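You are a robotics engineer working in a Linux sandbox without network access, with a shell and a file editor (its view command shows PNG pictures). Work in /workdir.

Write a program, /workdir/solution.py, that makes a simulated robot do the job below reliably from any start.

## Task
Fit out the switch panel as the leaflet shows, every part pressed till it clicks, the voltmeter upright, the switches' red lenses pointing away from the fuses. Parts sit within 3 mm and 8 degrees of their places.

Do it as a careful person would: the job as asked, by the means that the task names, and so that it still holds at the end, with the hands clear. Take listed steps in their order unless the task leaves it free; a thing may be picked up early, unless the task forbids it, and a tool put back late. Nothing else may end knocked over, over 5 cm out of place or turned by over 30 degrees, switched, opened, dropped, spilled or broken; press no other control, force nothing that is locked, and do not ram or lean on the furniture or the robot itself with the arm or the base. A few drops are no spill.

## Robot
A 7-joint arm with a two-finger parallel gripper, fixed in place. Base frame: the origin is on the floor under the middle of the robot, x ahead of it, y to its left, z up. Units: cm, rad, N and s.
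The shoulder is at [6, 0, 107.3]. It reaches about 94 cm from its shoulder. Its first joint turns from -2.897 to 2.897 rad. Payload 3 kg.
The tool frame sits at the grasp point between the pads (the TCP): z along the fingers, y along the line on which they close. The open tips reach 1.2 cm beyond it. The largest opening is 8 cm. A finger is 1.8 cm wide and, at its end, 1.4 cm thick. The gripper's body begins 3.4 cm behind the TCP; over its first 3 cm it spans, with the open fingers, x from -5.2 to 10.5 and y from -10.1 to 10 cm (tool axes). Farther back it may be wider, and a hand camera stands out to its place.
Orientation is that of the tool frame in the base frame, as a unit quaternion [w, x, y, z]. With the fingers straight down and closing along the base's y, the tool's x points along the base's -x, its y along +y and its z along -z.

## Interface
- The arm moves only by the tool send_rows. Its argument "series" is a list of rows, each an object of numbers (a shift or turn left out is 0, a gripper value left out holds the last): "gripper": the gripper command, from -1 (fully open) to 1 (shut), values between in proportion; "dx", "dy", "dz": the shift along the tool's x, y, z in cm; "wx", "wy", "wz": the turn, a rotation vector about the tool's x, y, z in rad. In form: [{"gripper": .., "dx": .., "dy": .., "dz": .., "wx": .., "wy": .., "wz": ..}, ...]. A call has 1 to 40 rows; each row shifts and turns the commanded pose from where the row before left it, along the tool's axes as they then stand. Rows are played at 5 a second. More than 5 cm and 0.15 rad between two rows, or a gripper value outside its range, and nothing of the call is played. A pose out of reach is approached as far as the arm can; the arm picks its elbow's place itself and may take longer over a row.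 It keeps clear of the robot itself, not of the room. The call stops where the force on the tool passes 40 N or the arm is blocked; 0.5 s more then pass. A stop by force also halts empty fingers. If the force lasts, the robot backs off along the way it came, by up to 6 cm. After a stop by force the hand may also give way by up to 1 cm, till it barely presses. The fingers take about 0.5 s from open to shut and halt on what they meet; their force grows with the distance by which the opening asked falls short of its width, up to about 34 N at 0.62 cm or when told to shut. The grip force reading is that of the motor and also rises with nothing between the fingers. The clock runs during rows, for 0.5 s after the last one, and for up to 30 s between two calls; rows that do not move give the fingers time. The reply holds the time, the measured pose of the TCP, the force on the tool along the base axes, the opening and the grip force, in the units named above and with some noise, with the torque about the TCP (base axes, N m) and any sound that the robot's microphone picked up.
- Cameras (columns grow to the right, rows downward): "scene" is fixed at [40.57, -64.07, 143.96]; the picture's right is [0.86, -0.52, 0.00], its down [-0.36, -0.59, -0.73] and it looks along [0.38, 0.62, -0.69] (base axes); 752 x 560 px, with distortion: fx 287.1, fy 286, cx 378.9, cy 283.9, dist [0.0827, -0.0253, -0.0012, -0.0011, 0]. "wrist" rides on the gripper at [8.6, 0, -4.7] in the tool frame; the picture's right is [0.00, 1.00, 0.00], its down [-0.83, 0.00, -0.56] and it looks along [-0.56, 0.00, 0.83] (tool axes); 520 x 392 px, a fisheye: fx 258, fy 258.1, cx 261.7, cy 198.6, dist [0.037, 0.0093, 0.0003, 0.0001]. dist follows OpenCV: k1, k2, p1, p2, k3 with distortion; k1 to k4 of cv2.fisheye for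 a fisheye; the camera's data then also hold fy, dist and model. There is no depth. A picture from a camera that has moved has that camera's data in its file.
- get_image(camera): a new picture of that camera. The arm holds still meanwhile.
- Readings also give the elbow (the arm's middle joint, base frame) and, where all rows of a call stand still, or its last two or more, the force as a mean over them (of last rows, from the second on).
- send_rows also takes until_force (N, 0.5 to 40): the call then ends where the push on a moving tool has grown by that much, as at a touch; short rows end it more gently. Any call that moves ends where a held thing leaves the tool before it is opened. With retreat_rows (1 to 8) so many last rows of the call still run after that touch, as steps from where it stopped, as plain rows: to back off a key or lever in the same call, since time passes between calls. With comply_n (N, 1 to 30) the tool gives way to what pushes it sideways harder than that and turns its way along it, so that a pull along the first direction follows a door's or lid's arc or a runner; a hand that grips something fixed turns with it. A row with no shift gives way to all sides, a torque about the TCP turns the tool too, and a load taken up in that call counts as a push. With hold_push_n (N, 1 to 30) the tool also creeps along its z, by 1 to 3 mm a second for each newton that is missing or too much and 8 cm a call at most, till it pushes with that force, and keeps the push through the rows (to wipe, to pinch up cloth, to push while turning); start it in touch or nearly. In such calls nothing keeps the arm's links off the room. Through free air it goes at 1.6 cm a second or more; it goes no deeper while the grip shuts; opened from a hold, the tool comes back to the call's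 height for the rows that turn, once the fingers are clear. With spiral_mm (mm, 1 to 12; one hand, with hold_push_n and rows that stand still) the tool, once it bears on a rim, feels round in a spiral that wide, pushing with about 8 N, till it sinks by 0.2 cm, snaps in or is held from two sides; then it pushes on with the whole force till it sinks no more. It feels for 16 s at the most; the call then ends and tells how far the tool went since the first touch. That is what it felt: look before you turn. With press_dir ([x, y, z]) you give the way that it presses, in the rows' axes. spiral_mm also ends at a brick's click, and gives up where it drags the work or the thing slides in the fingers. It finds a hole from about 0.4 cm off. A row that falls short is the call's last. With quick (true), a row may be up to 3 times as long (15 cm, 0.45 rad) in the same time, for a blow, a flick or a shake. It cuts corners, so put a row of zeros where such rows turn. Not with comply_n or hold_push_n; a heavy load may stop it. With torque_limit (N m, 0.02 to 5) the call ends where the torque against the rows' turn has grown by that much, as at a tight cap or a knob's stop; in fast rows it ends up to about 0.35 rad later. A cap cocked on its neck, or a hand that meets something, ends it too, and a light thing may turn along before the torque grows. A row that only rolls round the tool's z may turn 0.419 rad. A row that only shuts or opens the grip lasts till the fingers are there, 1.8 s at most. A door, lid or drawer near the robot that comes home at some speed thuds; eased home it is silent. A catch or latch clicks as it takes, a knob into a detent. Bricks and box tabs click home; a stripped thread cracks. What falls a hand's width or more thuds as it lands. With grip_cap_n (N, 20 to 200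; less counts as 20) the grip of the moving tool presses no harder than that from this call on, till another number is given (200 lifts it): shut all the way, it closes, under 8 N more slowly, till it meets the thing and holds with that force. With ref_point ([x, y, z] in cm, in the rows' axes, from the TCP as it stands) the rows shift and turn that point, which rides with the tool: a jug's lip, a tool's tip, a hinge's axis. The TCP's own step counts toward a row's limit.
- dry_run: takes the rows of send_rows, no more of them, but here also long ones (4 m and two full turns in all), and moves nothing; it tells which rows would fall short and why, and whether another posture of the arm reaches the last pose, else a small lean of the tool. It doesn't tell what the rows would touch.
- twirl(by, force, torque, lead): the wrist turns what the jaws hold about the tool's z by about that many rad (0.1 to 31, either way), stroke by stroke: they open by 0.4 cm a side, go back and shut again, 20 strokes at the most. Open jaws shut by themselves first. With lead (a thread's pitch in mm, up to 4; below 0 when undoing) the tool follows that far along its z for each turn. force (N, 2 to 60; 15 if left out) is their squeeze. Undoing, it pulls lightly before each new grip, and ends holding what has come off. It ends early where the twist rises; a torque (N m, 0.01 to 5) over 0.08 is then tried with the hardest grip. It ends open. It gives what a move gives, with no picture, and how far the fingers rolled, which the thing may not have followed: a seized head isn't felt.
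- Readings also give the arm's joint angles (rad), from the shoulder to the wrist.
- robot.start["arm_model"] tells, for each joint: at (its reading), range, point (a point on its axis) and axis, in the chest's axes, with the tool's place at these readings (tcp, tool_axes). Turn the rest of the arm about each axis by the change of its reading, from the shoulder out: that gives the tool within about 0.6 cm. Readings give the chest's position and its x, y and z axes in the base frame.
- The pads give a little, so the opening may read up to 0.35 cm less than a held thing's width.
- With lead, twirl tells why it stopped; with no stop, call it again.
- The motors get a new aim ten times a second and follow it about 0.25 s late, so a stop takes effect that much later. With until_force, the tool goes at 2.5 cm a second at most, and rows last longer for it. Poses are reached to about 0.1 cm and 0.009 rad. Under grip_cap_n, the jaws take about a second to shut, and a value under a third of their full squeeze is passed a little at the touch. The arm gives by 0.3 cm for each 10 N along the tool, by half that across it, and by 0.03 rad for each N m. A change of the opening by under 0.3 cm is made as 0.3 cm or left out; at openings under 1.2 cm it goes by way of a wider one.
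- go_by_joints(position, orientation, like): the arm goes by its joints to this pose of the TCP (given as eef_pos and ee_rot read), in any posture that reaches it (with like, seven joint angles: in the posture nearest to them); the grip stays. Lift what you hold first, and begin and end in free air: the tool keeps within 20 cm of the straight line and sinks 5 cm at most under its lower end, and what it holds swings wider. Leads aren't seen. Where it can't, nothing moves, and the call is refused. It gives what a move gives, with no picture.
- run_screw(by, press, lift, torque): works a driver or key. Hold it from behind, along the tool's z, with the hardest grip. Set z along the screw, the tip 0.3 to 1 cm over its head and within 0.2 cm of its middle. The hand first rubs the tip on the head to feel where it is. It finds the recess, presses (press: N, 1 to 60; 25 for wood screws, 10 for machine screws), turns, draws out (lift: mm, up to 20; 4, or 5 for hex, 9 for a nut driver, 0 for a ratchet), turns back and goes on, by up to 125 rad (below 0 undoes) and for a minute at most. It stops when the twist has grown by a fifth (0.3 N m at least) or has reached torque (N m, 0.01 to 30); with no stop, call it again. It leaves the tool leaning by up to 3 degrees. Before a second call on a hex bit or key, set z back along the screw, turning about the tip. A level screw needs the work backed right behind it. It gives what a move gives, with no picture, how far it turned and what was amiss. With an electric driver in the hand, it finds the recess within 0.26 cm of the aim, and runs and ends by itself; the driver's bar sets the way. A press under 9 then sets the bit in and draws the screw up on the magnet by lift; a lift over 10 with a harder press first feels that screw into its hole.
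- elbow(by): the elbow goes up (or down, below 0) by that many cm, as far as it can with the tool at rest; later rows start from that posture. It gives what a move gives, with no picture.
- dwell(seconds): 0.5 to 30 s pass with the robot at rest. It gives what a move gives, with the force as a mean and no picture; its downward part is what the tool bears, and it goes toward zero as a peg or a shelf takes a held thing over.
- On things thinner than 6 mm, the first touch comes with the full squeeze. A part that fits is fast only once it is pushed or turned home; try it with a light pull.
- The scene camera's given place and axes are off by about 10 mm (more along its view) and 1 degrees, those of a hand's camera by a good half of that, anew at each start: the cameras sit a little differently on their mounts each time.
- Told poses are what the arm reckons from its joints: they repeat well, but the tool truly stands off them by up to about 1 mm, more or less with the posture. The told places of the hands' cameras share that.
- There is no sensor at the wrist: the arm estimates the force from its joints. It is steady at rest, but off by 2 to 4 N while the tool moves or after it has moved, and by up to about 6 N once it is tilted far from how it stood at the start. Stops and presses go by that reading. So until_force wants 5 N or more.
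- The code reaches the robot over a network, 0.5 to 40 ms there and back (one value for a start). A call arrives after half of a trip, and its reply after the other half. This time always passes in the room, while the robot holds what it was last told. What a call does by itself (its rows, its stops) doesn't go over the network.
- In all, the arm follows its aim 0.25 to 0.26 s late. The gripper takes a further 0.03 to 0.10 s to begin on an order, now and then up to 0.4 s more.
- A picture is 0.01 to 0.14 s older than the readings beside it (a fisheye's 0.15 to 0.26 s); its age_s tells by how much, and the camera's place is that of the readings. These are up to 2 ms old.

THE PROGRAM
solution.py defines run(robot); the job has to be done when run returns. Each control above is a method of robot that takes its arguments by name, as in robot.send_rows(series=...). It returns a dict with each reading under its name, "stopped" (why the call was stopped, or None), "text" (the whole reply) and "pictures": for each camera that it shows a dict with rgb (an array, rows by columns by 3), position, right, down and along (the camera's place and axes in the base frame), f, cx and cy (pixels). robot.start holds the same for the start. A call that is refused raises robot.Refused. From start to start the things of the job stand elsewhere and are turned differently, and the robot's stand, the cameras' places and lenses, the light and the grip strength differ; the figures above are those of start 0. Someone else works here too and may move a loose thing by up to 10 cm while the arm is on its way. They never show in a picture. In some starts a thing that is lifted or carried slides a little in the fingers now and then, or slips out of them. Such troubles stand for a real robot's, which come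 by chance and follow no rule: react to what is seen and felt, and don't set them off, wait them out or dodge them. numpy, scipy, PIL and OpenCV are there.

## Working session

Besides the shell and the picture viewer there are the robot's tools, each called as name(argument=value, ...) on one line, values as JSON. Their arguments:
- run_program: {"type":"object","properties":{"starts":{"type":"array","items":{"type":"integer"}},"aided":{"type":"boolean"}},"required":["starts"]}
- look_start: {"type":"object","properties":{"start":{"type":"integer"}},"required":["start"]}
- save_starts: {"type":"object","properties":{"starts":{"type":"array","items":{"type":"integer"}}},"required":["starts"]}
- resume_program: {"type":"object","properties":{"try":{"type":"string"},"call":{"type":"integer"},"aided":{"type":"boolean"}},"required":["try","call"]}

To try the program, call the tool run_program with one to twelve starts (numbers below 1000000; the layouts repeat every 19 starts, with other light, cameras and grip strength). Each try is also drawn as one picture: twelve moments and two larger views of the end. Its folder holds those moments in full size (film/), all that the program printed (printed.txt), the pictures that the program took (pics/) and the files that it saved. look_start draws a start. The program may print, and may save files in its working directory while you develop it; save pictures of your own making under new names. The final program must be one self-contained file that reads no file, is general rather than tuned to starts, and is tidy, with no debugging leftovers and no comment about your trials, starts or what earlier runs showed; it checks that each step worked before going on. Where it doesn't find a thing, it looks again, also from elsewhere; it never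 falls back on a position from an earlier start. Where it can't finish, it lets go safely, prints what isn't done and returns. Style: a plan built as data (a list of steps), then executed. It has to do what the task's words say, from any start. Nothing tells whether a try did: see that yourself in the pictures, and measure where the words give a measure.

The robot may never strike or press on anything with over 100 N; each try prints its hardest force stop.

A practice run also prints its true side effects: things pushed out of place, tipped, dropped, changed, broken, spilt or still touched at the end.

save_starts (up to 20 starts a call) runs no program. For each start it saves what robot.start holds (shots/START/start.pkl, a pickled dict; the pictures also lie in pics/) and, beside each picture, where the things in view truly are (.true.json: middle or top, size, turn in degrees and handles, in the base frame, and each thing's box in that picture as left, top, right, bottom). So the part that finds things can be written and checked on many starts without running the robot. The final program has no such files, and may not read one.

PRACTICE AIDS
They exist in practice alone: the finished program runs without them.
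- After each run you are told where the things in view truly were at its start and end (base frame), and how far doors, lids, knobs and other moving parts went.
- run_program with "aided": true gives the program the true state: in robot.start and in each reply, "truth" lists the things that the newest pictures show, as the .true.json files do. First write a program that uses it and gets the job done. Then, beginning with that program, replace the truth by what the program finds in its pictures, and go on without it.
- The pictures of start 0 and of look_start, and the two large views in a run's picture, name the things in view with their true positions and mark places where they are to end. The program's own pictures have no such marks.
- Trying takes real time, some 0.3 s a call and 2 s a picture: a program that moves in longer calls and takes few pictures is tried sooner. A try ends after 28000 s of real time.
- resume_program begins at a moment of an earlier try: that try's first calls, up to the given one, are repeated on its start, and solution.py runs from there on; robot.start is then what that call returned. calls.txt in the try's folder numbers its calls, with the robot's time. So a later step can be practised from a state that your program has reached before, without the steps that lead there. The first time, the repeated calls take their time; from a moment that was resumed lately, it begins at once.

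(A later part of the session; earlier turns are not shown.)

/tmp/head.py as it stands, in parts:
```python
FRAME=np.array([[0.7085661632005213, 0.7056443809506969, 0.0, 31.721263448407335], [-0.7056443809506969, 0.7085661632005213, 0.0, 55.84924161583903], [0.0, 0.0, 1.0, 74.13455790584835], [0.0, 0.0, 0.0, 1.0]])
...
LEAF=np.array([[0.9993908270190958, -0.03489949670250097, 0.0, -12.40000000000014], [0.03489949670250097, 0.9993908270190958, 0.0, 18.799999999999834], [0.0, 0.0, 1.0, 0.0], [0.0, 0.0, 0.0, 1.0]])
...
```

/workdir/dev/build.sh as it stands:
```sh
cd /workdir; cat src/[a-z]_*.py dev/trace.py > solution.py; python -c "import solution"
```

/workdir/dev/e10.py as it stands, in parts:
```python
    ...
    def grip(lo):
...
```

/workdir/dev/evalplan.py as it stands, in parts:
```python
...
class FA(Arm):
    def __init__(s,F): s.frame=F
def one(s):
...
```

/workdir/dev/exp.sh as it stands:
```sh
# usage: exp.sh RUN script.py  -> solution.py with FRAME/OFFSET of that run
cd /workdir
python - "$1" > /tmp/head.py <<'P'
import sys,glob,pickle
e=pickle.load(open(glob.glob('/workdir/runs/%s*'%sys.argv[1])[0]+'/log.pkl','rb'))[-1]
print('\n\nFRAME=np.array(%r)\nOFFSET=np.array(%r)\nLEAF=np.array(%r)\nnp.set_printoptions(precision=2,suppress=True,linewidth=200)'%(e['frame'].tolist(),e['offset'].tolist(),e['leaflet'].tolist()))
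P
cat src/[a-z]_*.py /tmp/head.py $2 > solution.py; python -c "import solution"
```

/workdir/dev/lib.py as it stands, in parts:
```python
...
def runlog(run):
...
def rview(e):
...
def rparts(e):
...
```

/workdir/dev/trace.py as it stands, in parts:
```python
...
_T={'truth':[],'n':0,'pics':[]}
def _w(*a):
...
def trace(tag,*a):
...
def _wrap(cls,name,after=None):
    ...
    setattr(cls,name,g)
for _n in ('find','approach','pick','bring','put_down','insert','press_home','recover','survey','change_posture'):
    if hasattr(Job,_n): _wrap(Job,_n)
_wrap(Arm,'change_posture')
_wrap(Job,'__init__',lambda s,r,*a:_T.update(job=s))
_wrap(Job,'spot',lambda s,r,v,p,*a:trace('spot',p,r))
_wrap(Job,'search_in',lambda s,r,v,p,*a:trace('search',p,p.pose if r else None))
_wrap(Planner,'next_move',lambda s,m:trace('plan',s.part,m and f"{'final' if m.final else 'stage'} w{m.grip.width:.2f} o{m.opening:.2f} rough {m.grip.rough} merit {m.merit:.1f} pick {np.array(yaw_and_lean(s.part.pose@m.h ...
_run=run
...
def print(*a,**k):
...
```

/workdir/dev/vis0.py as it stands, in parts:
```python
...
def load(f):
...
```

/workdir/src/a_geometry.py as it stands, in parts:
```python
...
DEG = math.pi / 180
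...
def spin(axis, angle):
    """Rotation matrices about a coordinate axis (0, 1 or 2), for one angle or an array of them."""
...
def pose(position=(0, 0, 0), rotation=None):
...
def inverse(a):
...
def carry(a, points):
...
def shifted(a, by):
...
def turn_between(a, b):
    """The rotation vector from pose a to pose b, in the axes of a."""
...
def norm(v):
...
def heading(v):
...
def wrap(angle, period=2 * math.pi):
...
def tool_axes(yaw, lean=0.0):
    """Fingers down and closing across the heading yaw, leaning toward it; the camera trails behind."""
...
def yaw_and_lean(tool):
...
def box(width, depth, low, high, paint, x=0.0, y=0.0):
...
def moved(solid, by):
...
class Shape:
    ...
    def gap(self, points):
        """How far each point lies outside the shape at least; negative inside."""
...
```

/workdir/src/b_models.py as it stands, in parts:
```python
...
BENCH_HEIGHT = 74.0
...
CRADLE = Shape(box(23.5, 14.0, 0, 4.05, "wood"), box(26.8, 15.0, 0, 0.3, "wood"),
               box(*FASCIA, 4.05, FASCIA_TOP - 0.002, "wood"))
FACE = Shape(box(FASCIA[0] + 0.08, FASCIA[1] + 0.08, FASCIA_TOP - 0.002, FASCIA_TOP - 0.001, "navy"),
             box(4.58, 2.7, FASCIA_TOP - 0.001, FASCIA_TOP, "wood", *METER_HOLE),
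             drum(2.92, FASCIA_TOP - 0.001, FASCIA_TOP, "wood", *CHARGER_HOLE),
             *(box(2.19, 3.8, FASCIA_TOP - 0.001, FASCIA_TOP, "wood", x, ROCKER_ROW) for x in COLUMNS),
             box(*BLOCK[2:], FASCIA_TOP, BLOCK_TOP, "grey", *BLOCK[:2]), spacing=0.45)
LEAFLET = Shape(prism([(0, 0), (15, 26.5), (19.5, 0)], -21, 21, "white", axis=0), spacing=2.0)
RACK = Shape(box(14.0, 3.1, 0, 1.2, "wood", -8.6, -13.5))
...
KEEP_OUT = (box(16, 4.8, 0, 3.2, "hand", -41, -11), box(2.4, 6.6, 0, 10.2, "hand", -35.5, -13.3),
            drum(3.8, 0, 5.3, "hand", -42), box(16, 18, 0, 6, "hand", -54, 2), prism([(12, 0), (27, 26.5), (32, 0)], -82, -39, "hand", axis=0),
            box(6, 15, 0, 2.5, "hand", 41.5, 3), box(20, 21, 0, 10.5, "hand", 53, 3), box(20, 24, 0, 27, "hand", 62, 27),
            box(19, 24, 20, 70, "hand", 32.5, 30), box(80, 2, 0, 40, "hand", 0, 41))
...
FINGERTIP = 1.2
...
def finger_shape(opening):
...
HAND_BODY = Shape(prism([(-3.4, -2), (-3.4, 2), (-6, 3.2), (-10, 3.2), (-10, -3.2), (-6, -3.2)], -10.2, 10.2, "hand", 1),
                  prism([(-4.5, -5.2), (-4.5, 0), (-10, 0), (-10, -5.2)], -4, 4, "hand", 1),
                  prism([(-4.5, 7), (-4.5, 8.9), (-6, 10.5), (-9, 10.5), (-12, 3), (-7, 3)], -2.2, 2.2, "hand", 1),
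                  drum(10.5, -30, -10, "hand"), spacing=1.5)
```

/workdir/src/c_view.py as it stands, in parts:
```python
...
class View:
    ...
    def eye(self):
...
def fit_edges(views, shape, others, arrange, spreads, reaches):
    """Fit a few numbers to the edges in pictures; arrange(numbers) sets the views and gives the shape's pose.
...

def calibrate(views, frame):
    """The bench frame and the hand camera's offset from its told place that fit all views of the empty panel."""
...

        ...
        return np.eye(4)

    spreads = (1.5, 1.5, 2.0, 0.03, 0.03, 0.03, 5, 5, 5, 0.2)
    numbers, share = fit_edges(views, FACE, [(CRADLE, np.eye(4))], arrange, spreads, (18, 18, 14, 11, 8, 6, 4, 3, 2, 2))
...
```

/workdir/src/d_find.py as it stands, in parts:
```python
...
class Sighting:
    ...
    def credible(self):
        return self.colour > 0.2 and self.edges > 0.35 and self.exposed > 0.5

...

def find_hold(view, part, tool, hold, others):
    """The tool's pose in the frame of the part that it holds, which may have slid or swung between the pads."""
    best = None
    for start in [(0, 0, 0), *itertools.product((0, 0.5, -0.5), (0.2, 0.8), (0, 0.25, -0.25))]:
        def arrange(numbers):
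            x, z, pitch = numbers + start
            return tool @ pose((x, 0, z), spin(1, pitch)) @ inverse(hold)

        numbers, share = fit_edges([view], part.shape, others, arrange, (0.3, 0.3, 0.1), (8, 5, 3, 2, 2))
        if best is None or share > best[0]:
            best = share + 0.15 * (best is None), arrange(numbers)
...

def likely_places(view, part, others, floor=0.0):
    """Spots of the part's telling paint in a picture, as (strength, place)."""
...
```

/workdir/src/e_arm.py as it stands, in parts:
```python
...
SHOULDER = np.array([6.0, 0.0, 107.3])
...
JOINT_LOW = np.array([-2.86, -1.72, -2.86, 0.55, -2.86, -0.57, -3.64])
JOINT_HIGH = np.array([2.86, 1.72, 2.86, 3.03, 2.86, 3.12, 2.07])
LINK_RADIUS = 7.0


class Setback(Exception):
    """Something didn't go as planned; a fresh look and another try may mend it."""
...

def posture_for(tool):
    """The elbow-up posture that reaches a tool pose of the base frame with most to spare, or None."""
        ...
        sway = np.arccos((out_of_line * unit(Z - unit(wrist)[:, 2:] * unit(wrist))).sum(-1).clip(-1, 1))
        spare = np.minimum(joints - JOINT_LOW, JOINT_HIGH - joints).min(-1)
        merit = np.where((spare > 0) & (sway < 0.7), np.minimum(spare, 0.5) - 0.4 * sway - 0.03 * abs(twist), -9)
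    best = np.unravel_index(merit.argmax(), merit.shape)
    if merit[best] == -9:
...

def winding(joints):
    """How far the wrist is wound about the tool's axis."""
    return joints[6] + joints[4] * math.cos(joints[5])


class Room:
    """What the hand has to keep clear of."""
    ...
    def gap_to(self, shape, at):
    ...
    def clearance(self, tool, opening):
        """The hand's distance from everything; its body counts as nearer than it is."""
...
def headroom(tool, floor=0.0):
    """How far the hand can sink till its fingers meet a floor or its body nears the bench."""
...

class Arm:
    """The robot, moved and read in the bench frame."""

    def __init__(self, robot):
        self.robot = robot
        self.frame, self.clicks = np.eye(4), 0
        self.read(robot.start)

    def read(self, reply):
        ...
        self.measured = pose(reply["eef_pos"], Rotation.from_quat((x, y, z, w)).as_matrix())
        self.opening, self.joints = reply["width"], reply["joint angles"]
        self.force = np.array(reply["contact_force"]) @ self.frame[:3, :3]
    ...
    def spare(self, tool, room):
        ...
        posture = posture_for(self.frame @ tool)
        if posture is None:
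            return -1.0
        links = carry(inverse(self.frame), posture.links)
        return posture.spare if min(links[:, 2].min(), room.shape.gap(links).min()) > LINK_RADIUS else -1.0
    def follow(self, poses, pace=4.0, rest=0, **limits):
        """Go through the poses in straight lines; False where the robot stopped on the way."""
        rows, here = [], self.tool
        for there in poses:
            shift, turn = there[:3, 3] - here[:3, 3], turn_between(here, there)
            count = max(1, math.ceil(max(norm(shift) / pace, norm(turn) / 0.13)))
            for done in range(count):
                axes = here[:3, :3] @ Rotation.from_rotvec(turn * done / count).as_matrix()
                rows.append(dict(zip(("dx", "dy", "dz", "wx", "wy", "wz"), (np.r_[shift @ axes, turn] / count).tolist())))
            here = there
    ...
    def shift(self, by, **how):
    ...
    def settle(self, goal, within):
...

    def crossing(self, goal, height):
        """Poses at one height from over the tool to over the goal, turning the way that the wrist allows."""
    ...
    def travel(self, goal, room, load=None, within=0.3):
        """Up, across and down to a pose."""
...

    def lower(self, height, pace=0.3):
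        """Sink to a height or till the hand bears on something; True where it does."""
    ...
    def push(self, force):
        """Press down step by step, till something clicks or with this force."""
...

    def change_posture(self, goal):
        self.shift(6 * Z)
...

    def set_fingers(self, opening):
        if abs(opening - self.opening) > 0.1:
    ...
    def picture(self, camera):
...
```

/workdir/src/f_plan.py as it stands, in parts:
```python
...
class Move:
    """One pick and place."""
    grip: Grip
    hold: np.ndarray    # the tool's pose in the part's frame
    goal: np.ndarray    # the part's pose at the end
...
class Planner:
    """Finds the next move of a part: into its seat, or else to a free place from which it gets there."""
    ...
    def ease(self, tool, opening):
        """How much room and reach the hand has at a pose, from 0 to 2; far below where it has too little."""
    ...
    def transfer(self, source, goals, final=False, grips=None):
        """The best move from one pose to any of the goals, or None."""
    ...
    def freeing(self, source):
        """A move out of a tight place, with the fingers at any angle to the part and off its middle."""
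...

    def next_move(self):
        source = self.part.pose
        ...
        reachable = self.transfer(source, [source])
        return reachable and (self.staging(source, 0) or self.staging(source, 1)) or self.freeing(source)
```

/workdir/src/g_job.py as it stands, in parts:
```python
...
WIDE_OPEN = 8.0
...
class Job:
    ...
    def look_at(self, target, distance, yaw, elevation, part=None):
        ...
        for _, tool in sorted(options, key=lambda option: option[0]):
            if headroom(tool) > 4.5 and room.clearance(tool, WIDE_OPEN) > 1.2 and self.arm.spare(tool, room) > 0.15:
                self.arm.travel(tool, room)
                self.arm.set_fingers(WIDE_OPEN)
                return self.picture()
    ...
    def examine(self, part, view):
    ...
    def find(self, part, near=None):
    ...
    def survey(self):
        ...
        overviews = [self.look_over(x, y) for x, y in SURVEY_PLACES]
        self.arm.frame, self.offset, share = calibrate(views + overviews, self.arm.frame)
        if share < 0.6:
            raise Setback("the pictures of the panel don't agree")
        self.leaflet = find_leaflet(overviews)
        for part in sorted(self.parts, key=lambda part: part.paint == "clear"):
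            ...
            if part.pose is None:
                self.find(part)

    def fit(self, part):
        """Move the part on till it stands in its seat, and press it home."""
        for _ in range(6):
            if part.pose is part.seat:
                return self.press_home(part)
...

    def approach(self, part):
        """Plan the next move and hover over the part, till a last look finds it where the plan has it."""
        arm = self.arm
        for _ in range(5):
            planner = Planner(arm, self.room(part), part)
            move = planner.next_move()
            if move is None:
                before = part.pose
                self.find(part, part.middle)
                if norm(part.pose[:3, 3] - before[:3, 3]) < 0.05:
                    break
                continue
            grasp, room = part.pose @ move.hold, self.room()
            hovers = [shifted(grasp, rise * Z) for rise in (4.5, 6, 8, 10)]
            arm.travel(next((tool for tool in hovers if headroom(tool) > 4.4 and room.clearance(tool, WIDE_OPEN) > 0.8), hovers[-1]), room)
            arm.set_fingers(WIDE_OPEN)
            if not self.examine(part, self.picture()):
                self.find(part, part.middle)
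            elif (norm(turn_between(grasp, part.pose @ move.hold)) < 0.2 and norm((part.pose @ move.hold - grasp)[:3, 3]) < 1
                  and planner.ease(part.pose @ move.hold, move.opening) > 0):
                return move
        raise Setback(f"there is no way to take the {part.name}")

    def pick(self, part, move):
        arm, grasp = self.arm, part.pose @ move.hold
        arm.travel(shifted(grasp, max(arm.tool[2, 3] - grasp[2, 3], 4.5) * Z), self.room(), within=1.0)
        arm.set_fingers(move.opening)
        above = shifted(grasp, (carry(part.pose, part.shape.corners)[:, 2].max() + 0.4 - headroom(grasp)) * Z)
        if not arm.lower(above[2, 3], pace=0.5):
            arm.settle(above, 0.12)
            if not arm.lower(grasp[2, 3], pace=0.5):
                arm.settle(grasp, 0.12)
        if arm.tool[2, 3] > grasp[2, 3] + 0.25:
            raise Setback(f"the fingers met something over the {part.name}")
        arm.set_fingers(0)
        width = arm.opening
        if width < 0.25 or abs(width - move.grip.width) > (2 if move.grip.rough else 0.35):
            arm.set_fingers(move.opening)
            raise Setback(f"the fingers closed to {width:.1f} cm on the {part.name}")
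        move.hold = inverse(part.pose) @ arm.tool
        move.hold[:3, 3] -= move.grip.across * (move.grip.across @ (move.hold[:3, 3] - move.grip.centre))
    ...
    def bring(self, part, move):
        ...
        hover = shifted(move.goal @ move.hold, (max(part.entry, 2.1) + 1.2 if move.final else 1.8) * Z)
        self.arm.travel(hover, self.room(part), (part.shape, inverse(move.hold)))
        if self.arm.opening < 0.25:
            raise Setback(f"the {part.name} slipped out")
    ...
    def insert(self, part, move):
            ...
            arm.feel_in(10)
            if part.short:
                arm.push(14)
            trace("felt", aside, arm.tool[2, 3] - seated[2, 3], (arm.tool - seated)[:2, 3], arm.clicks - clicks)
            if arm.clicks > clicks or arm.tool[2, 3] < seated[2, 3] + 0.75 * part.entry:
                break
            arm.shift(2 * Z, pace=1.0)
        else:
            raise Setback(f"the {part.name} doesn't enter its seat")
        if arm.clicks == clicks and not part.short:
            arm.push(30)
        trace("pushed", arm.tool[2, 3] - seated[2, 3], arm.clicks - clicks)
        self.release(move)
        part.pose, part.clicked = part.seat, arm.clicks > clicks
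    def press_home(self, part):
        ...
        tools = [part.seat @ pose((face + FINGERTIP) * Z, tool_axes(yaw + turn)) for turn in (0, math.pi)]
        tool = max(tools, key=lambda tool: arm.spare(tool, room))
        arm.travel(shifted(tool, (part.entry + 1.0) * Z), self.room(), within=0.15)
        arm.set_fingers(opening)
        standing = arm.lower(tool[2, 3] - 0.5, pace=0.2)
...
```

```bash
cd /workdir; cat > dev/x2.py <<'E'
def run(robot):
    arm=Arm(robot); arm.frame=FRAME
    room=Room([*CRADLE.solids,box(21,11.5,4,6,'hand'),moved(LEAFLET.solids[0],LEAF)])
    def tr(key):
        t=[t for t in robot.get_image(camera='wrist')['truth'] if key in t['name']]
        print('  true',t and (carry(inverse(FRAME),t[0]['centre']),t[0]['yaw'],t[0]['tilt']))
    def drag(key,xy,top,yaw,by,force):
        tool=pose((*xy,top+1.2),tool_axes(yaw*DEG))
        arm.travel(shifted(tool,5*Z),room); tr(key); arm.set_fingers(0)
        print(arm.lower(tool[2,3]-0.5),arm.tool[:3,3],arm.force)
        print(arm.shift(np.r_[by,0],pace=0.4,hold_push_n=force),arm.tool[:3,3],arm.force,arm.stopped)
        arm.shift(5*Z,pace=1.5); tr(key)
    drag('blue blade',(-14.3,3.5),0.7,-60,(-4,0),6)
    drag('blue blade',(-18.3,3.5),0.5,-60,(-4,-2),4)
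    drag('fuse cover',(8.5,-12.6),2.48,-10,(4,0),6)
    drag('dust cap',(-3.1,-18.3),2.1,0,(3,0),6)
E
sh dev/exp.sh 022_start7 dev/x2.py
```

```text
(no output)
```

resume_program(try="022_start7", call=215, aided=true)

```text
start 7: the program ran to its end; ended at 424 s after 31 calls; force stops 0; side effects: none; picture: runs/024_start7/film.png
truly, at the start (base frame, cm): battery voltmeter middle [69.3, 20.7, 75.4], turned -18.0 degrees; round charger middle [59.6, 19.5, 75.7], turned 105.0 degrees; yellow rocker switch middle [62.5, -23.5, 75.2], turned 133.0 degrees; green rocker switch middle [69.6, -30.7, 75.2], turned 64.0 degrees; white rocker switch middle [69.9, -23.4, 75.2], turned -74.0 degrees; orange blade fuse middle [69.6, 15.2, 74.3], turned 83.0 degrees; red blade fuse middle [64.0, 3.5, 74.4], turned -91.0 degrees; blue blade fuse middle [75.8, 11.2, 74.5], turned -96.0 degrees; clear fuse cover middle [59.4, -11.5, 75.2], turned -103.0 degrees; black dust cap middle [53.7, 0.1, 75.0], turned 166.0 degrees; switch panel fascia middle [72.0, -3.0, 78.2], turned -90.0 degrees; swivel spout middle [58.7, 32.5, 79.3], turned -90.0 degrees
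truly, at the end (base frame, cm): battery voltmeter middle [74.7, 3.4, 77.7], turned -90.0 degrees; round charger middle [69.5, 3.4, 77.5], turned 93.0 degrees; yellow rocker switch middle [74.4, -2.2, 77.9], turned -90.0 degrees; green rocker switch middle [74.4, -6.2, 77.9], turned -90.0 degrees; white rocker switch middle [74.4, -10.2, 77.9], turned -90.0 degrees; orange blade fuse middle [69.6, 15.2, 74.3], turned 83.0 degrees; red blade fuse middle [64.0, 3.5, 74.4], turned -91.0 degrees; blue blade fuse middle [74.7, 18.2, 74.3], turned -89.0 degrees; clear fuse cover middle [59.7, -13.2, 75.2], turned -103.0 degrees; black dust cap middle [53.8, -2.4, 75.0], turned 166.0 degrees; switch panel fascia middle [72.0, -3.0, 78.2], turned -90.0 degrees; swivel spout middle [58.7, 32.5, 79.3], turned -90.0 degrees; leaflet middle [92.0, -4.8, 87.3], turned -89.0 degrees; red inlet valve middle [61.0, 38.0, 76.0], turned -90.0 degrees; walnut wedge middle [70.7, -42.5, 75.1], turned 0.0 degrees
  true (array([-14.21,   3.72,   0.36]), -96.0, 87)
True [-14.31   3.58   2.06] [-1.6  0.6  2.4]
True [-18.26   3.59   1.69] [2.1 1.  5.4] None
  true (array([-17.31,   3.92,   0.16]), -94.0, 87)
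  true (array([-17.31,   3.92,   0.16]), -94.0, 87)
True [-18.29   3.61   1.72] [-0.4  0.3  2. ]
True [-22.27   1.65   1.69] [0.4 0.9 3.5] None
  true (array([-21.21,   2.63,   0.16]), -89.0, 87)
  true (array([  8.48, -12.69,   1.06]), -103.0, 0)
True [  8.38 -12.62   3.59] [0.2 0.4 2.3]
True [ 12.44 -12.67   3.59] [-1.9 -0.1  5.3] None
  true (array([ 10.18, -12.39,   1.06]), -103.0, 0)
  true (array([ -3.12, -18.39,   0.86]), 166.0, 0)
True [ -3.01 -18.27   3.19] [-0.3  0.   2.1]
True [ -0.12 -18.25   3.19] [-3.1  0.   7.2] None
  true (array([ -0.62, -18.29,   0.86]), 166.0, 0)
```

```bash
cd /workdir; grep -h -A2 '^# hold' runs/022*/trace.txt | grep -v '^--' | paste - - - | sed 's/  */ /g' | cut -c1-260; grep -n -B8 -A28 'held thing left' runs/022_start3/trace.txt | cut -c1-170 | head -60
```

```text
# hold charger 	 [-6.52 -2.42 7.1 ] yaw 0.1 true-est [-0.08 -0.05 0.01] tyaw 1 tilt 1 	 [-6.52 -2.37 7.14] yaw 0.1 true-est [-0.08 -0.1 -0.03] tyaw 1 tilt 1 1.01 [-0. -0.07 -0.04 -0.53]
# hold voltmeter 	 [-6.42 2.7 7. ] yaw -0.0 true-est [-0.11 0.13 0.11] tyaw 0 tilt 0 	 [-6.42 2.79 7.07] yaw -0.0 true-est [-0.11 0.04 0.04] tyaw 0 tilt 0 0.94 [-0. -0.07 -0.07 -0.41]
# hold white switch 	 [7.19 2.39 7.46] yaw -0.1 true-est [-0.15 0.04 0.05] tyaw 0 tilt 0 	 [7.24 2.39 7.46] yaw -0.1 true-est [-0.19 0.04 0.05] tyaw 0 tilt 0 0.77 [-0.06 0. -0. -0.35]
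# hold green switch 	 [3.08 2.37 7.57] yaw 0.1 true-est [-0.14 0.05 0.04] tyaw 0 tilt 1 	 [3.09 2.37 7.64] yaw 0.1 true-est [-0.15 0.05 -0.02] tyaw 0 tilt 1 0.60 [-0.04 -0. -0.07 -1.09]
# hold yellow switch 	 [-0.9 2.44 7.48] yaw -0.3 true-est [-0.12 -0.02 0.03] tyaw 0 tilt 0 	 [-0.96 2.44 6.84] yaw -0.3 true-est [-0.06 -0.02 0.67] tyaw 0 tilt 0 0.62 [ -1.13 0. 0.37 -28.51]
# hold charger 	 [-6.41 -2.52 7.3 ] yaw -0.1 true-est [ 0.06 0.02 -0.11] tyaw 193 tilt 1 	 [-6.41 -2.46 7.41] yaw -0.1 true-est [ 0.06 -0.05 -0.21] tyaw 193 tilt 1 0.43 [ 0. -0.05 -0.11 -0.34]
# hold voltmeter 	 [-6.41 2.68 6.97] yaw 0.1 true-est [-0.03 -0.08 -0.08] tyaw -0 tilt 0 	 [-6.41 2.65 7. ] yaw 0.1 true-est [-0.03 -0.05 -0.11] tyaw -0 tilt 0 0.98 [ 0. 0.03 -0.03 0.07]
# hold white switch 	 [7.23 2.49 7.42] yaw -0.5 true-est [ 0.02 -0. -0.13] tyaw -1 tilt 0 	 [7.24 2.49 7.39] yaw -0.5 true-est [ 0.01 -0. -0.09] tyaw -1 tilt 0 0.92 [ 0.01 0. 0.03 -0.77]
# hold charger 	 [-6.32 -2.55 7.21] yaw -0.1 true-est [ 0.11 -0.14 -0.05] tyaw 183 tilt 0 	 [-6.24 -2.69 7.37] yaw -0.1 true-est [ 0.03 0. -0.22] tyaw 183 tilt 0 0.80 [-0.05 0.09 -0.16 -1.7 ]
# hold voltmeter 	 [-6.37 2.72 7.12] yaw -0.0 true-est [ 0.06 -0.1 -0.16] tyaw -0 tilt 0 	 [-6.37 2.79 7.18] yaw -0.0 true-est [ 0.06 -0.18 -0.22] tyaw -0 tilt 0 0.90 [-0. -0.09 -0.06 -0.4 ]
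# hold white switch 	 [7.29 2.41 7.48] yaw 0.1 true-est [-0. -0. -0.12] tyaw -0 tilt 0 	 [7.44 2.41 7.44] yaw 0.1 true-est [-0.15 -0. -0.09] tyaw -0 tilt 0 0.97 [-0.17 0. 0.03 -0.81]
# hold green switch 	 [3.19 2.41 7.52] yaw -0.2 true-est [ 0.1 -0. -0.16] tyaw -0 tilt 0 	 [3.13 2.41 7.5 ] yaw -0.2 true-est [ 0.16 -0. -0.14] tyaw -0 tilt 0 0.97 [ 0.09 -0. 0.02 -1.13]
# hold yellow switch 	 [-0.76 2.43 7.52] yaw 0.0 true-est [-0.05 -0.02 -0.16] tyaw -0 tilt 0 	 [-0.65 2.43 7.5 ] yaw 0.0 true-est [-0.16 -0.02 -0.14] tyaw -0 tilt 0 0.62 [-0.1 0. 0.03 0.19]
# hold charger 	 [-6.35 -2.47 7.18] yaw 0.1 true-est [-0. 0.03 -0.11] tyaw -1 tilt 0 	 [-6.33 -2.5 7.32] yaw 0.1 true-est [-0.02 0.05 -0.25] tyaw -1 tilt 0 0.86 [-0.01 0.02 -0.14 0.39]
# hold voltmeter 	 [-6.39 2.72 7.03] yaw 0.2 true-est [ 0.05 0.07 -0.07] tyaw -0 tilt 0 	 [-6.39 2.56 7.01] yaw 0.2 true-est [ 0.05 0.23 -0.04] tyaw -0 tilt 0 0.79 [-0. 0.2 0.02 -0.99]
95-      [sup 11.1 col 0.27 edge 0.85 exp 1.00] [-27.88   4.92   1.71] yaw 135.3 true-est [-0.07 -0.01 -0.12] tyaw 136 tilt 0
96-> pick charger
97-   62 t110 r2 [-27.82   4.92   8.47] F[-0.9 -0.2 -0.1] w7.98  
98-   63 t111 r3 [-27.84   4.9    8.45] F[-1.6  1.3  0.2] w5.07  
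99-   64 t113 r7 [-27.84   4.89   5.05] F[-0.4 -0.3  0.8] w5.07  
100-   65 t114 r3 [-27.84   4.89   3.93] F[-0.7  0.6 -0.3] w5.07  
101-   66 t116 r3 [-27.83   4.89   3.94] F[-0.7  0.8 -0.9] w3.57  
102-> bring charger
103:   67 t118 r34 [-24.22   3.74   9.41] F[0.  1.5 1.1] w0.00  stopped in row 8: the held thing left the tool; the commanded pose is 
104:! Setback: the arm was stopped on its way: stopped in row 8: the held thing left the tool; the commanded pose is now the measured one.
105-> recover
106-   68 t119 r1 [-24.25   3.74  13.34] F[-0.2  0.8 -0.6] w0.00  
107-> find charger
108-   69 t121 r9 [-0.09 -0.63 19.83] F[-0.8  0.5 -0.3] w0.00  
109-   70 t123 r3 [-0.01 -0.68 19.78] F[-0.1  0.2  0.7] w8.01  
110-   71 t124 r2 [-0.01 -0.68 19.78] F[-0.1  0.2  0.6] w8.01  
111-   72 picture 16
112-# search charger 
113-      [-25.67   4.29   1.71] yaw -1.0 true-est [ 0.12 -0.08 -0.12] tyaw 180 tilt 0
114-   73 t131 r8 [-25.69   5.19  19.71] F[ 1.9 -0.1 -0.4] w8.01  
115-   74 t132 r4 [-25.78   5.28  10.09] F[ 0.3  1.7 -1.1] w8.01  
116-   75 t133 r2 [-25.78   5.27  10.1 ] F[ 0.1  1.7 -0.7] w8.01  
117-   76 picture 17
118-   77 t135 r5 [-21.14   5.78  19.29] F[ 0.1  1.5 -0.8] w8.01  
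119-   78 t136 r2 [-21.05   5.82  19.31] F[ 0.9  0.8 -0.2] w8.01  
120-   79 picture 18
121-# search charger 
122-      [-25.59   4.23   1.71] yaw 178.4 true-est [ 0.04 -0.02 -0.12] tyaw 180 tilt 0
123-   80 t142 r3 [-25.6    5.23  19.28] F[-0.6  0.6  0.8] w8.01  
124-   81 t143 r4 [-25.68   5.17  10.12] F[-1.4  1.3 -1.2] w8.01  
125-   82 t144 r2 [-25.7    5.16  10.18] F[-1.4  1.4 -0.8] w8.01  
126-   83 picture 19
127-> approach charger
128-# plan charger final w3.68 o5.08 rough False merit 4.0 pick [-89.75   0.  ] place [-90.   0.] at [-6.4 -2.5  1.8] hold [0.   0.   3.93]
129-   84 t152 r27 [-25.62   4.31  10.18] F[0.3 1.4 0.4] w8.01  
130-   85 t153 r2 [-25.55   4.35   8.51] F[-0.2  2.6  0.9] w8.01  
131-   86 t154 r2 [-25.55   4.32   8.46] F[-0.9  1.9  1. ] w8.01  
132-   87 picture 20
```

```bash
cd /workdir; python - <<'E'
f='src/e_arm.py'; s=open(f).read()
s=s.replace('''        spare = np.minimum(joints - JOINT_LOW, JOINT_HIGH - joints).min(-1)
''','''        spare = np.minimum(joints - JOINT_LOW, JOINT_HIGH - joints).min(-1)
        spare = np.minimum(spare, np.minimum(winding(joints) - JOINT_LOW[6], JOINT_HIGH[6] - winding(joints)) + 0.3)
''')
s=s.replace('''def winding(joints):
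    """How far the wrist is wound about the tool's axis."""
    return joints[6] + joints[4] * math.cos(joints[5])


''','')
s=s.replace('''def posture_for(tool):''','''def winding(joints):
    """How far the wrist is wound about the tool's axis."""
    return joints[..., 6] + joints[..., 4] * np.cos(joints[..., 5])


def posture_for(tool):''')
s=s.replace('''class Arm:
''','''def row(shift, turn):
    return dict(zip(("dx", "dy", "dz", "wx", "wy", "wz"), np.r_[shift, turn].tolist()))


def crossings(start, goal, turn):
    """Ways from one pose to another that turn by this much, as lists of x, y, yaw and lean."""
    (yaw, lean), here, there = yaw_and_lean(start), start[:2, 3], goal[:2, 3]
    first, last = (*here, yaw, lean), (*there, yaw + turn, yaw_and_lean(goal)[1])
    upright = (*here, yaw, 0), (*there, yaw + turn, 0)
    ways = [(first, last), (first, *upright, last), (first, upright[0], (*HUB, yaw, 0), (*HUB, yaw + turn, 0), upright[1], last)]
    for way in map(np.array, ways[abs(turn) > 1 and abs(lean) + abs(last[3]) > 0.5:]):
        counts = np.maximum(norm(np.diff(way[:, :2], axis=0)) / 3.9, norm(np.diff(way[:, 2:], axis=0)) / 0.125)
        yield [*(step for a, b, count in zip(way, way[1:], counts)
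                 for step in np.linspace(a, b, math.ceil(count - 0.1), endpoint=False)), way[-1]]


class Arm:
''')
s=s.replace('''LINK_RADIUS = 7.0
''','''LINK_RADIUS = 7.0
HUB = (0.0, -5.0)
''')
s=s.replace('''        self.frame, self.clicks = np.eye(4), 0
''','''        self.frame, self.clicks, self.out_of_reach = np.eye(4), 0, []
''')
s=s.replace('''reply["width"], reply["joint angles"]''','''reply["width"], np.array(reply["joint angles"])''')
s=s.replace('''        if posture is None:
            return -1.0
''','''        if posture is None or any(norm((tool - other)[:3, 3]) < 7 and norm(turn_between(tool, other)) < 0.12
                                  for other in self.out_of_reach):
            return -1.0
''')
s=s.replace('''rows.append(dict(zip(("dx", "dy", "dz", "wx", "wy", "wz"), (np.r_[shift @ axes, turn] / count).tolist())))''','''rows.append(row(shift @ axes / count, turn / count))''')
old=s[s.index('    def crossing('):s.index('    def lower(')]
new='''    def reaches(self, path):
        """Whether the arm, from its present posture, can follow these poses."""
        marks = [self.tool, *path[:-2:3], *path[-2:]]
        rows = [row((b - a)[:3, 3] @ a[:3, :3], turn_between(a, b)) for a, b in zip(marks, marks[1:])]
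        return not self.robot.dry_run(series=rows).get("would fall short")

    def route(self, goal, room, load=None):
        """Poses up, across and down to the goal that keep the hand and its load (shape, pose in the hand) clear."""
        def free(tool):
            gaps = [room.clearance(tool, self.opening), headroom(tool)]
            if load:
                shape, at = load[0], tool @ load[1]
                gaps += [room.gap_to(shape, at) + 0.3, carry(at, shape.corners)[:, 2].min() + 0.3]
            return min(gaps) > 1.0

        here, posture = self.tool, posture_for(self.frame @ goal)
        bearings = [heading((self.frame @ end)[:3, 3] - SHOULDER) for end in (here, goal)]
        likely = wrap(bearings[1] - bearings[0]) - (winding(posture.joints) - winding(self.joints) if posture else 0)
        turn = likely + wrap(yaw_and_lean(goal)[0] - yaw_and_lean(here)[0] - likely)
        for way in itertools.chain(*(crossings(here, goal, by) for by in (turn, turn - math.copysign(2 * math.pi, turn)))):
            for height in max(here[2, 3], goal[2, 3]) + np.array([0, 1.5, 3, 4.5, 6, 8, 10, 13, 17]):
                path = [pose((x, y, height), tool_axes(yaw, lean)) for x, y, yaw, lean in way]
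                if all(map(free, path)):
                    if self.reaches([*path, goal]):
                        return [*path, goal]
                    break
        self.out_of_reach.append(goal)
        return None

    def travel(self, goal, room, load=None, within=0.3):
        """Go to a pose; False, without having moved, where no way leads there."""
        path = self.route(goal, room, load)
        if path is None:
            return False
        if not self.follow(path):
            raise Setback(f"the arm was stopped on its way ({self.stopped})")
        self.settle(goal, within)
        return True

'''
s=s.replace(old,new)
old=s[s.index('    def change_posture('):s.index('    def set_fingers(')]
s=s.replace(old,'')
s=s.replace('''        rows, here = [], self.tool
        for there in poses:
            shift, turn = there[:3, 3] - here[:3, 3], turn_between(here, there)
            count = max(1, math.ceil(max(norm(shift) / pace, norm(turn) / 0.13)))
''','''        rows, here = [], self.tool
        for there in poses:
            shift, turn = there[:3, 3] - here[:3, 3], turn_between(here, there)
            count = math.ceil(max(norm(shift) / pace, norm(turn) / 0.14))
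''')
open(f,'w').write(s)

f='src/d_find.py'; s=open(f).read()
s=s.replace("return self.colour > 0.2 and self.edges > 0.35 and self.exposed > 0.5","return self.colour > max(0.05, 0.7 - self.edges) and self.edges > 0.35 and self.exposed > 0.5")
old=s[s.index('def find_hold('):s.index('def likely_places(')]
new='''def find_hold(view, part, tool, hold, others):
    """The tool's pose in the frame of the part that it holds, which may have slid or swung between the pads."""
    def arrange(numbers):
        return tool @ pose((numbers[0], 0, numbers[1]), spin(1, numbers[2])) @ inverse(hold)

    numbers, share = fit_edges([view], part.shape, others, arrange, (0.3, 0.3, 0.1), (10, 7, 5, 3, 2, 2))
    return inverse(arrange(numbers)) @ tool, share


'''
s=s.replace(old,new)
open(f,'w').write(s)

f='src/c_view.py'; s=open(f).read()
s=s.replace("def calibrate(views, frame):","def calibrate(views, frame, height_spread):")
s=s.replace("spreads = (1.5, 1.5, 2.0, 0.03, 0.03, 0.03, 5, 5, 5, 0.2)","spreads = (1.5, 1.5, 2.0, 0.03, 0.03, 0.03, 5, 5, height_spread, 0.2)")
open(f,'w').write(s)

f='src/f_plan.py'; s=open(f).read()
s=s.replace('''    grip: Grip
    hold''','''    grip: Grip          # None for a slide under the fingertips
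    hold''').replace('"""One pick and place."""','"""One pick and place, or one slide."""')
s=s.replace('''    def next_move(self):''','''    def sliding(self, source):
        """A slide, with the shut fingertips on top of the part, to where there is room to take it."""
        part, middle = self.part, carry(source, self.part.shape.middle)
        touch = np.r_[middle[:2], carry(source, part.shape.corners)[:, 2].max() + FINGERTIP]
        tools = [pose(touch, tool_axes(yaw, lean)) for yaw in np.arange(24) * math.pi / 12 for lean in (0, 0.25, -0.25)]
        tools = sorted(tools, key=lambda tool: abs(yaw_and_lean(tool)[1]) - self.ease(tool, 0))[:8]
        tight = min(self.room.gap_to(part.shape, shifted(source, 0.35 * Z)), 0.2) - 0.1
        ways = [distance * spin(2, angle) @ X for distance in (4, 7, 10) for angle in np.arange(12) * math.pi / 6]
        for way in sorted(ways, key=lambda way: 0.2 * norm(way) - min(self.room.shape.gap((middle + 0.7 * way)[None])[0], 6)):
            steps, goal = np.linspace(0, way, round(norm(way)) + 1), shifted(source, way)
            if goal[1, 3] > -17 and all(self.room.gap_to(part.shape, shifted(source, step + 0.35 * Z)) > tight for step in steps):
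                tool = next((tool for tool in tools if all(self.ease(shifted(tool, step), 0) > 0 for step in steps)), None)
                if tool is not None and self.transfer(goal, [goal]):
                    return Move(None, inverse(source) @ tool, goal, False, 0.0, 0.0)
        return None

    def next_move(self):''')
s=s.replace("or self.freeing(source)","or self.freeing(source) or self.sliding(source)")
open(f,'w').write(s)

f='src/g_job.py'; s=open(f).read()
s=s.replace('''            if headroom(tool) > 4.5 and room.clearance(tool, WIDE_OPEN) > 1.2 and self.arm.spare(tool, room) > 0.15:
                self.arm.travel(tool, room)
''','''            if (headroom(tool) > 4.5 and room.clearance(tool, WIDE_OPEN) > 1.2 and self.arm.spare(tool, room) > 0.15
                    and self.arm.travel(tool, room)):
''')
s=s.replace('''        self.arm.frame, self.offset, share = calibrate(views + overviews, self.arm.frame)
        if share < 0.6:
            raise Setback("the pictures of the panel don't agree")
''','''        frame, self.offset, share = calibrate(views + overviews, self.arm.frame, 5.0)
        trace("frame", frame[:3, 3], share)
        if abs(frame[2, 3] - BENCH_HEIGHT) < 0.4:
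            frame[2, 3] = BENCH_HEIGHT
            frame, self.offset, share = calibrate(views + overviews, frame, 0.002)
        trace("frame", frame[:3, 3], share)
        self.arm.frame = frame
        if share < 0.6:
            raise Setback("the pictures of the panel don't agree")
''')
s=s.replace('''        for _ in range(6):
            if part.pose is part.seat:''','''        for _ in range(8):
            if part.pose is part.seat:''')
s=s.replace('''                self.find(part)
            move = self.approach(part)
            self.pick(part, move)''','''                self.find(part, self.arm.tool[:3, 3])
            move = self.approach(part)
            if move.grip is None:
                self.slide(part, move)
                continue
            self.pick(part, move)''')
old=s[s.index('    def approach('):s.index('    def pick(')]
new='''    def approach(self, part):
        """Plan the next move and hover over the part, till a last look finds it where the plan has it."""
        arm, stumped = self.arm, False
        for _ in range(10):
            planner = Planner(arm, self.room(part), part)
            move = planner.next_move()
            if move is None:
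                if stumped:
                    break
                stumped = True
                self.find(part, part.middle)
                continue
            grasp, room = part.pose @ move.hold, self.room()
            hovers = [shifted(grasp, rise * Z) for rise in (4.5, 6, 8, 10)]
            hover = next((tool for tool in hovers if headroom(tool) > 4.4 and room.clearance(tool, WIDE_OPEN) > 0.8), None)
            if hover is None:
                arm.out_of_reach.append(grasp)
            if hover is None or not arm.travel(hover, room):
                continue
            arm.set_fingers(WIDE_OPEN)
            if not self.examine(part, self.picture()):
                self.find(part, part.middle)
                continue
            now = part.pose @ move.hold
            if (norm(turn_between(grasp, now)) < 0.2 and norm((now - grasp)[:3, 3]) < 1 and planner.ease(now, move.opening) > 0
                    and arm.travel(shifted(now, (hover - grasp)[:3, 3]), self.room(), within=1.0)):
                arm.set_fingers(move.opening)
                if not arm.reaches([now]):
                    arm.out_of_reach.append(now)
                elif move.grip is None or arm.route(move.goal @ move.hold, planner.room, (part.shape, inverse(move.hold))):
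                    return move
        raise Setback(f"there is no way to take the {part.name}")

    def slide(self, part, move):
        arm, start = self.arm, part.pose @ move.hold
        if arm.lower(start[2, 3] - 0.5, pace=0.5) and arm.tool[2, 3] < start[2, 3] + 0.8:
            way = (move.goal - part.pose)[:3, 3]
            arm.shift(way, pace=0.4, hold_push_n=5)
            part.pose = shifted(part.pose, 0.75 * way)
        arm.shift(4.5 * Z, pace=1.5)

'''
s=s.replace(old,new)
s=s.replace('''        arm.travel(shifted(grasp, max(arm.tool[2, 3] - grasp[2, 3], 4.5) * Z), self.room(), within=1.0)
        arm.set_fingers(move.opening)
        above''','''        above''')
s=s.replace('''        self.arm.travel(hover, self.room(part), (part.shape, inverse(move.hold)))
''','''        if not self.arm.travel(hover, self.room(part), (part.shape, inverse(move.hold))):
            raise Setback(f"there is no way to carry the {part.name}")
''')
s=s.replace('''            if part.short:
                arm.push(14)
            trace("felt", aside, arm.tool[2, 3] - seated[2, 3], (arm.tool - seated)[:2, 3], arm.clicks - clicks)
            if arm.clicks > clicks or arm.tool[2, 3] < seated[2, 3] + 0.75 * part.entry:
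                break
            arm.shift(2 * Z, pace=1.0)
        else:
            raise Setback(f"the {part.name} doesn't enter its seat")
        if arm.clicks == clicks and not part.short:
            arm.push(30)
        trace("pushed", arm.tool[2, 3] - seated[2, 3], arm.clicks - clicks)
''','''            trace("felt", aside, arm.tool[2, 3] - seated[2, 3], (arm.tool - seated)[:2, 3], arm.clicks - clicks)
            if arm.clicks == clicks and (part.short or arm.tool[2, 3] < seated[2, 3] + part.entry - 0.3):
                arm.push(14 if part.short else 30)
            trace("pushed", arm.tool[2, 3] - seated[2, 3], arm.clicks - clicks)
            if arm.clicks > clicks or arm.tool[2, 3] < seated[2, 3] + 0.5:
                break
            arm.shift((seated[2, 3] + part.entry + 1.5 - arm.tool[2, 3]) * Z, pace=0.5)
        else:
            raise Setback(f"the {part.name} doesn't enter its seat")
''')
s=s.replace('''        tool = max(tools, key=lambda tool: arm.spare(tool, room))
        arm.travel(shifted(tool, (part.entry + 1.0) * Z), self.room(), within=0.15)
''','''        tool = max(tools, key=lambda tool: min(arm.spare(tool, room), 0.3) - 0.05 * norm(turn_between(arm.tool, tool)))
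        if not arm.travel(shifted(tool, (part.entry + 1.0) * Z), self.room(), within=0.15):
            raise Setback(f"there is no way to press the {part.name}")
''')
open(f,'w').write(s)
f='dev/trace.py'; s=open(f).read()
s=s.replace("_wrap(Arm,'change_posture')\n","").replace("'change_posture'","'slide'")
s=s.replace("            else:\n                F=job","            elif name=='dry_run':\n                if o.get('would fall short'): _w('#',_T['n'],'dry',o['would fall short'][:120])\n            else:\n                F=job")
s=s.replace("w{m.grip.width:.2f} o{m.opening:.2f} rough {m.grip.rough}","w{m.grip and m.grip.width} o{m.opening:.2f} rough {m.grip and m.grip.rough}")
open(f,'w').write(s)
E
sed -i 's/def __init__(s,F): s.frame=F/def __init__(s,F): s.frame=F; s.out_of_reach=[]/; s/'"'R'"'\*m.grip.rough/('"'S'"' if m.grip is None else '"'R'"'*m.grip.rough)/' dev/evalplan.py; export OMP_NUM_THREADS=1 OPENBLAS_NUM_THREADS=1; sh dev/build.sh; python dev/evalplan.py
```

```text
0 cha:3.8 vol:4.0 whi:4.8>3.0>4.0 gre:4.3>3.5>4.0 yel:3.4>4.0 blu:4.2>2.3 red:4.5>1.3 ora:3.6>2.3 dus:4.1 fus:4.2 [29s]
1 cha:4.0 vol:4.0 whi:4.8>2.3>4.0 gre:4.7>2.3>4.0 yel:3.9>2.3>4.0 blu:4.3>2.3 red:1.4 ora:2.3 dus:4.3 fus:3.5 [32s]
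2 cha:3.6 vol:4.4>4.0 whi:3.7>4.0 gre:3.8>2.2>4.0 yel:3.6>4.0 blu:4.3>2.3 red:2.9>1.5 ora:2.6>2.3 dus:4.3 fus:4.2 [20s]
3 cha:4.2>4.0 vol:3.4 whi:4.6>3.7>4.0 gre:3.9>3.0>4.0 yel:3.3>4.0 blu:3.6R>2.3 red:4.8>2.3 ora:4.6>1.8 dus:4.3 fus:2.1R>4.2 [56s]
4 cha:4.0 vol:4.0 whi:3.1>1.8>4.0 gre:3.6>4.0 yel:4.8>3.0>4.0 blu:4.6>2.1 red:4.6>1.4 ora:2.3 dus:4.3 fus:4.2 [20s]
5 cha:4.0 vol:4.0 whi:4.7>3.4>3.5 gre:3.7>4.0 yel:3.5>4.0 blu:1.4 red:3.9>2.3 ora:2.3 dus:4.3 fus:4.1 [22s]
6 cha:4.0 vol:4.0 whi:2.7>4.0 gre:3.3>4.0 yel:1.6R>2.4>4.0 blu:4.7>2.3 red:4.3>2.3 ora:2.7>2.3 dus:4.3 fus:4.2 [26s]
7 cha:4.0 vol:4.0 whi:4.0>1.9>4.0 gre:2.9>4.0 yel:3.6>4.0 blu:NONE[-14.1   3.9   0.2] red:3.9>1.8 ora:3.2>1.3 dus:4.3 fus:4.3>4.2 [33s]
8 cha:4.0 vol:2.5>4.0 whi:2.9>4.0 gre:4.6>1.6>4.0 yel:3.9>3.0>4.0 blu:4.6>2.1 red:2.9R>4.8>2.3 ora:3.5R>3.9>2.1 dus:4.3 fus:4.2 [31s]
9 cha:4.6>4.0 vol:4.0 whi:4.7>2.6>4.0 gre:3.4>4.0 yel:3.8>3.6>4.0 blu:3.9>1.3 red:3.4>2.3 ora:4.2>2.0 dus:4.3 fus:4.2 [34s]
10 cha:4.0 vol:4.0 whi:3.7>4.0 gre:3.7>4.0 yel:3.6>3.4>4.0 blu:2.3 red:3.9>2.3 ora:3.2R>4.4>1.6 dus:4.0 fus:4.2 [22s]
11 cha:3.5 vol:4.0 whi:2.5>1.7>4.0 gre:4.4>2.9>4.0 yel:4.8>2.9>4.0 blu:1.2 red:3.8>1.5 ora:3.5>2.0 dus:4.3 fus:4.2 [29s]
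12 cha:4.0 vol:4.0 whi:3.9>3.7>4.0 gre:3.5>2.8>4.0 yel:4.8>3.6>4.0 blu:4.7>2.3 red:3.7>2.3 ora:4.8>2.3 dus:4.1 fus:4.3>4.2 [31s]
13 cha:4.0 vol:4.0 whi:3.0>3.5>4.0 gre:2.1R>4.2>3.3>4.0 yel:3.7>4.0 blu:1.2R>4.8>2.1 red:2.1 ora:4.8>1.2 dus:3.8 fus:4.2 [56s]
14 cha:4.0 vol:4.0 whi:3.1>4.0 gre:4.8>3.7>4.0 yel:3.7>4.0 blu:2.1>2.3 red:4.6>2.3 ora:4.8>2.3 dus:4.3 fus:2.2 [15s]
15 cha:4.0 vol:4.0 whi:2.9>4.0 gre:2.2>4.0 yel:3.0>4.0 blu:3.0>1.4 red:3.0R>2.3 ora:4.8>2.3 dus:4.3 fus:2.6>4.2 [17s]
16 cha:4.0 vol:3.8 whi:-2.2R>2.9>4.0 gre:4.7>3.0>4.0 yel:3.3>4.0 blu:4.2>2.3 red:4.3>2.3 ora:4.6>2.1 dus:4.3 fus:4.1>4.2 [76s]
17 cha:3.8 vol:3.2 whi:2.9>4.0 gre:4.8>3.7>4.0 yel:4.8>3.7>4.0 blu:2.9>2.2 red:1.9 ora:3.5>2.3 dus:4.3 fus:4.2 [21s]
18 cha:4.0 vol:4.0 whi:1.1>4.0 gre:3.7>4.0 yel:3.1>4.0 blu:2.3 red:4.0>1.7 ora:3.0>1.9 dus:4.3 fus:2.8 [11s]
```

```bash
cd /workdir; export OMP_NUM_THREADS=1 OPENBLAS_NUM_THREADS=1; cat > /tmp/v3.py <<'E'
exec(open('/workdir/dev/lib.py').read())
log=runlog('022_start7'); e=log[-1]; P=rparts(e); p=P['blue fuse']; v=rview(e)
class FA(Arm):
    def __init__(s,F): s.frame=F; s.out_of_reach=[]
room=Room([*CRADLE.solids,FACE.solids[-1],*RACK.solids,*KEEP_OUT,moved(LEAFLET.solids[0],e['leaflet'])]+[moved(x,q.pose) for q in P.values() if q is not p for x in q.shape.solids])
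pl=Planner(FA(e['frame']),room,p); source=p.pose; middle=p.middle
touch = np.r_[middle[:2], carry(source, p.shape.corners)[:, 2].max() + FINGERTIP]
for yaw in np.arange(24)*15:
    t=pose(touch,tool_axes(yaw*DEG)); print(yaw,'%.2f %.2f %.2f'%(room.gap_to(finger_shape(0),t),room.gap_to(HAND_BODY,t),pl.arm.spare(t,room)),end=' | ')
m=pl.sliding(source); print(m)
E
python /tmp/v3.py
```

```text
0 0.26 -0.83 0.42 | 15 0.26 -0.93 0.61 | 30 0.26 -0.55 0.79 | 45 0.08 -0.06 0.79 | 60 -0.04 -0.06 0.79 | 75 -0.05 0.07 0.79 | 90 0.11 0.07 0.79 | 105 -0.04 0.07 0.78 | 120 -0.02 0.40 0.79 | 135 0.08 0.78 0.79 | 150 0.26 -0.34 0.79 | 165 0.26 -0.89 0.79 | 180 0.26 -0.83 0.79 | 195 0.26 -0.93 0.79 | 210 0.26 -0.55 0.78 | 225 0.08 -0.06 0.79 | 240 -0.04 -0.06 0.79 | 255 -0.05 0.07 0.79 | 270 0.11 0.07 0.64 | 285 -0.04 0.05 0.45 | 300 -0.02 0.40 0.24 | 315 0.08 0.78 -0.03 | 330 0.26 -0.34 -0.08 | 345 0.26 -0.89 0.18 | None
```

```bash
cd /workdir; export OMP_NUM_THREADS=1 OPENBLAS_NUM_THREADS=1; python - <<'E'
f='src/f_plan.py'; s=open(f).read()
old=s[s.index('        tools = [pose(touch'):s.index('        tight = ')]
new='''        tools = [pose(touch + offset, tool_axes(yaw)) for yaw in np.arange(24) * math.pi / 12
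                 for offset in (0 * X, 0.6 * X, -0.6 * X, 0.6 * Y, -0.6 * Y)]
        tools = sorted(tools, key=lambda tool: 0.5 * norm(tool[:3, 3] - touch) - self.ease(tool, 0))[:8]
'''
s=s.replace(old,new); open(f,'w').write(s)
E
python /tmp/v3.py | tail -c 600; sh dev/build.sh
```

```text
0.06 0.79 | 240 -0.04 -0.06 0.79 | 255 -0.05 0.07 0.79 | 270 0.11 0.07 0.64 | 285 -0.04 0.05 0.45 | 300 -0.02 0.40 0.24 | 315 0.08 0.78 -0.03 | 330 0.26 -0.34 -0.08 | 345 0.26 -0.89 0.18 | Move(grip=None, hold=array([[ 0.558, -0.83 , -0.   , -0.599],
       [-0.039, -0.026, -0.999,  1.511],
       [ 0.829,  0.557, -0.047,  1.072],
       [ 0.   ,  0.   ,  0.   ,  1.   ]]), goal=array([[  0.998,   0.003,  -0.068, -21.175],
       [ -0.068,   0.047,  -0.997,   4.792],
       [  0.   ,   0.999,   0.047,   0.199],
       [  0.   ,   0.   ,   0.   ,   1.   ]]), final=False, opening=0.0, merit=0.0)
```

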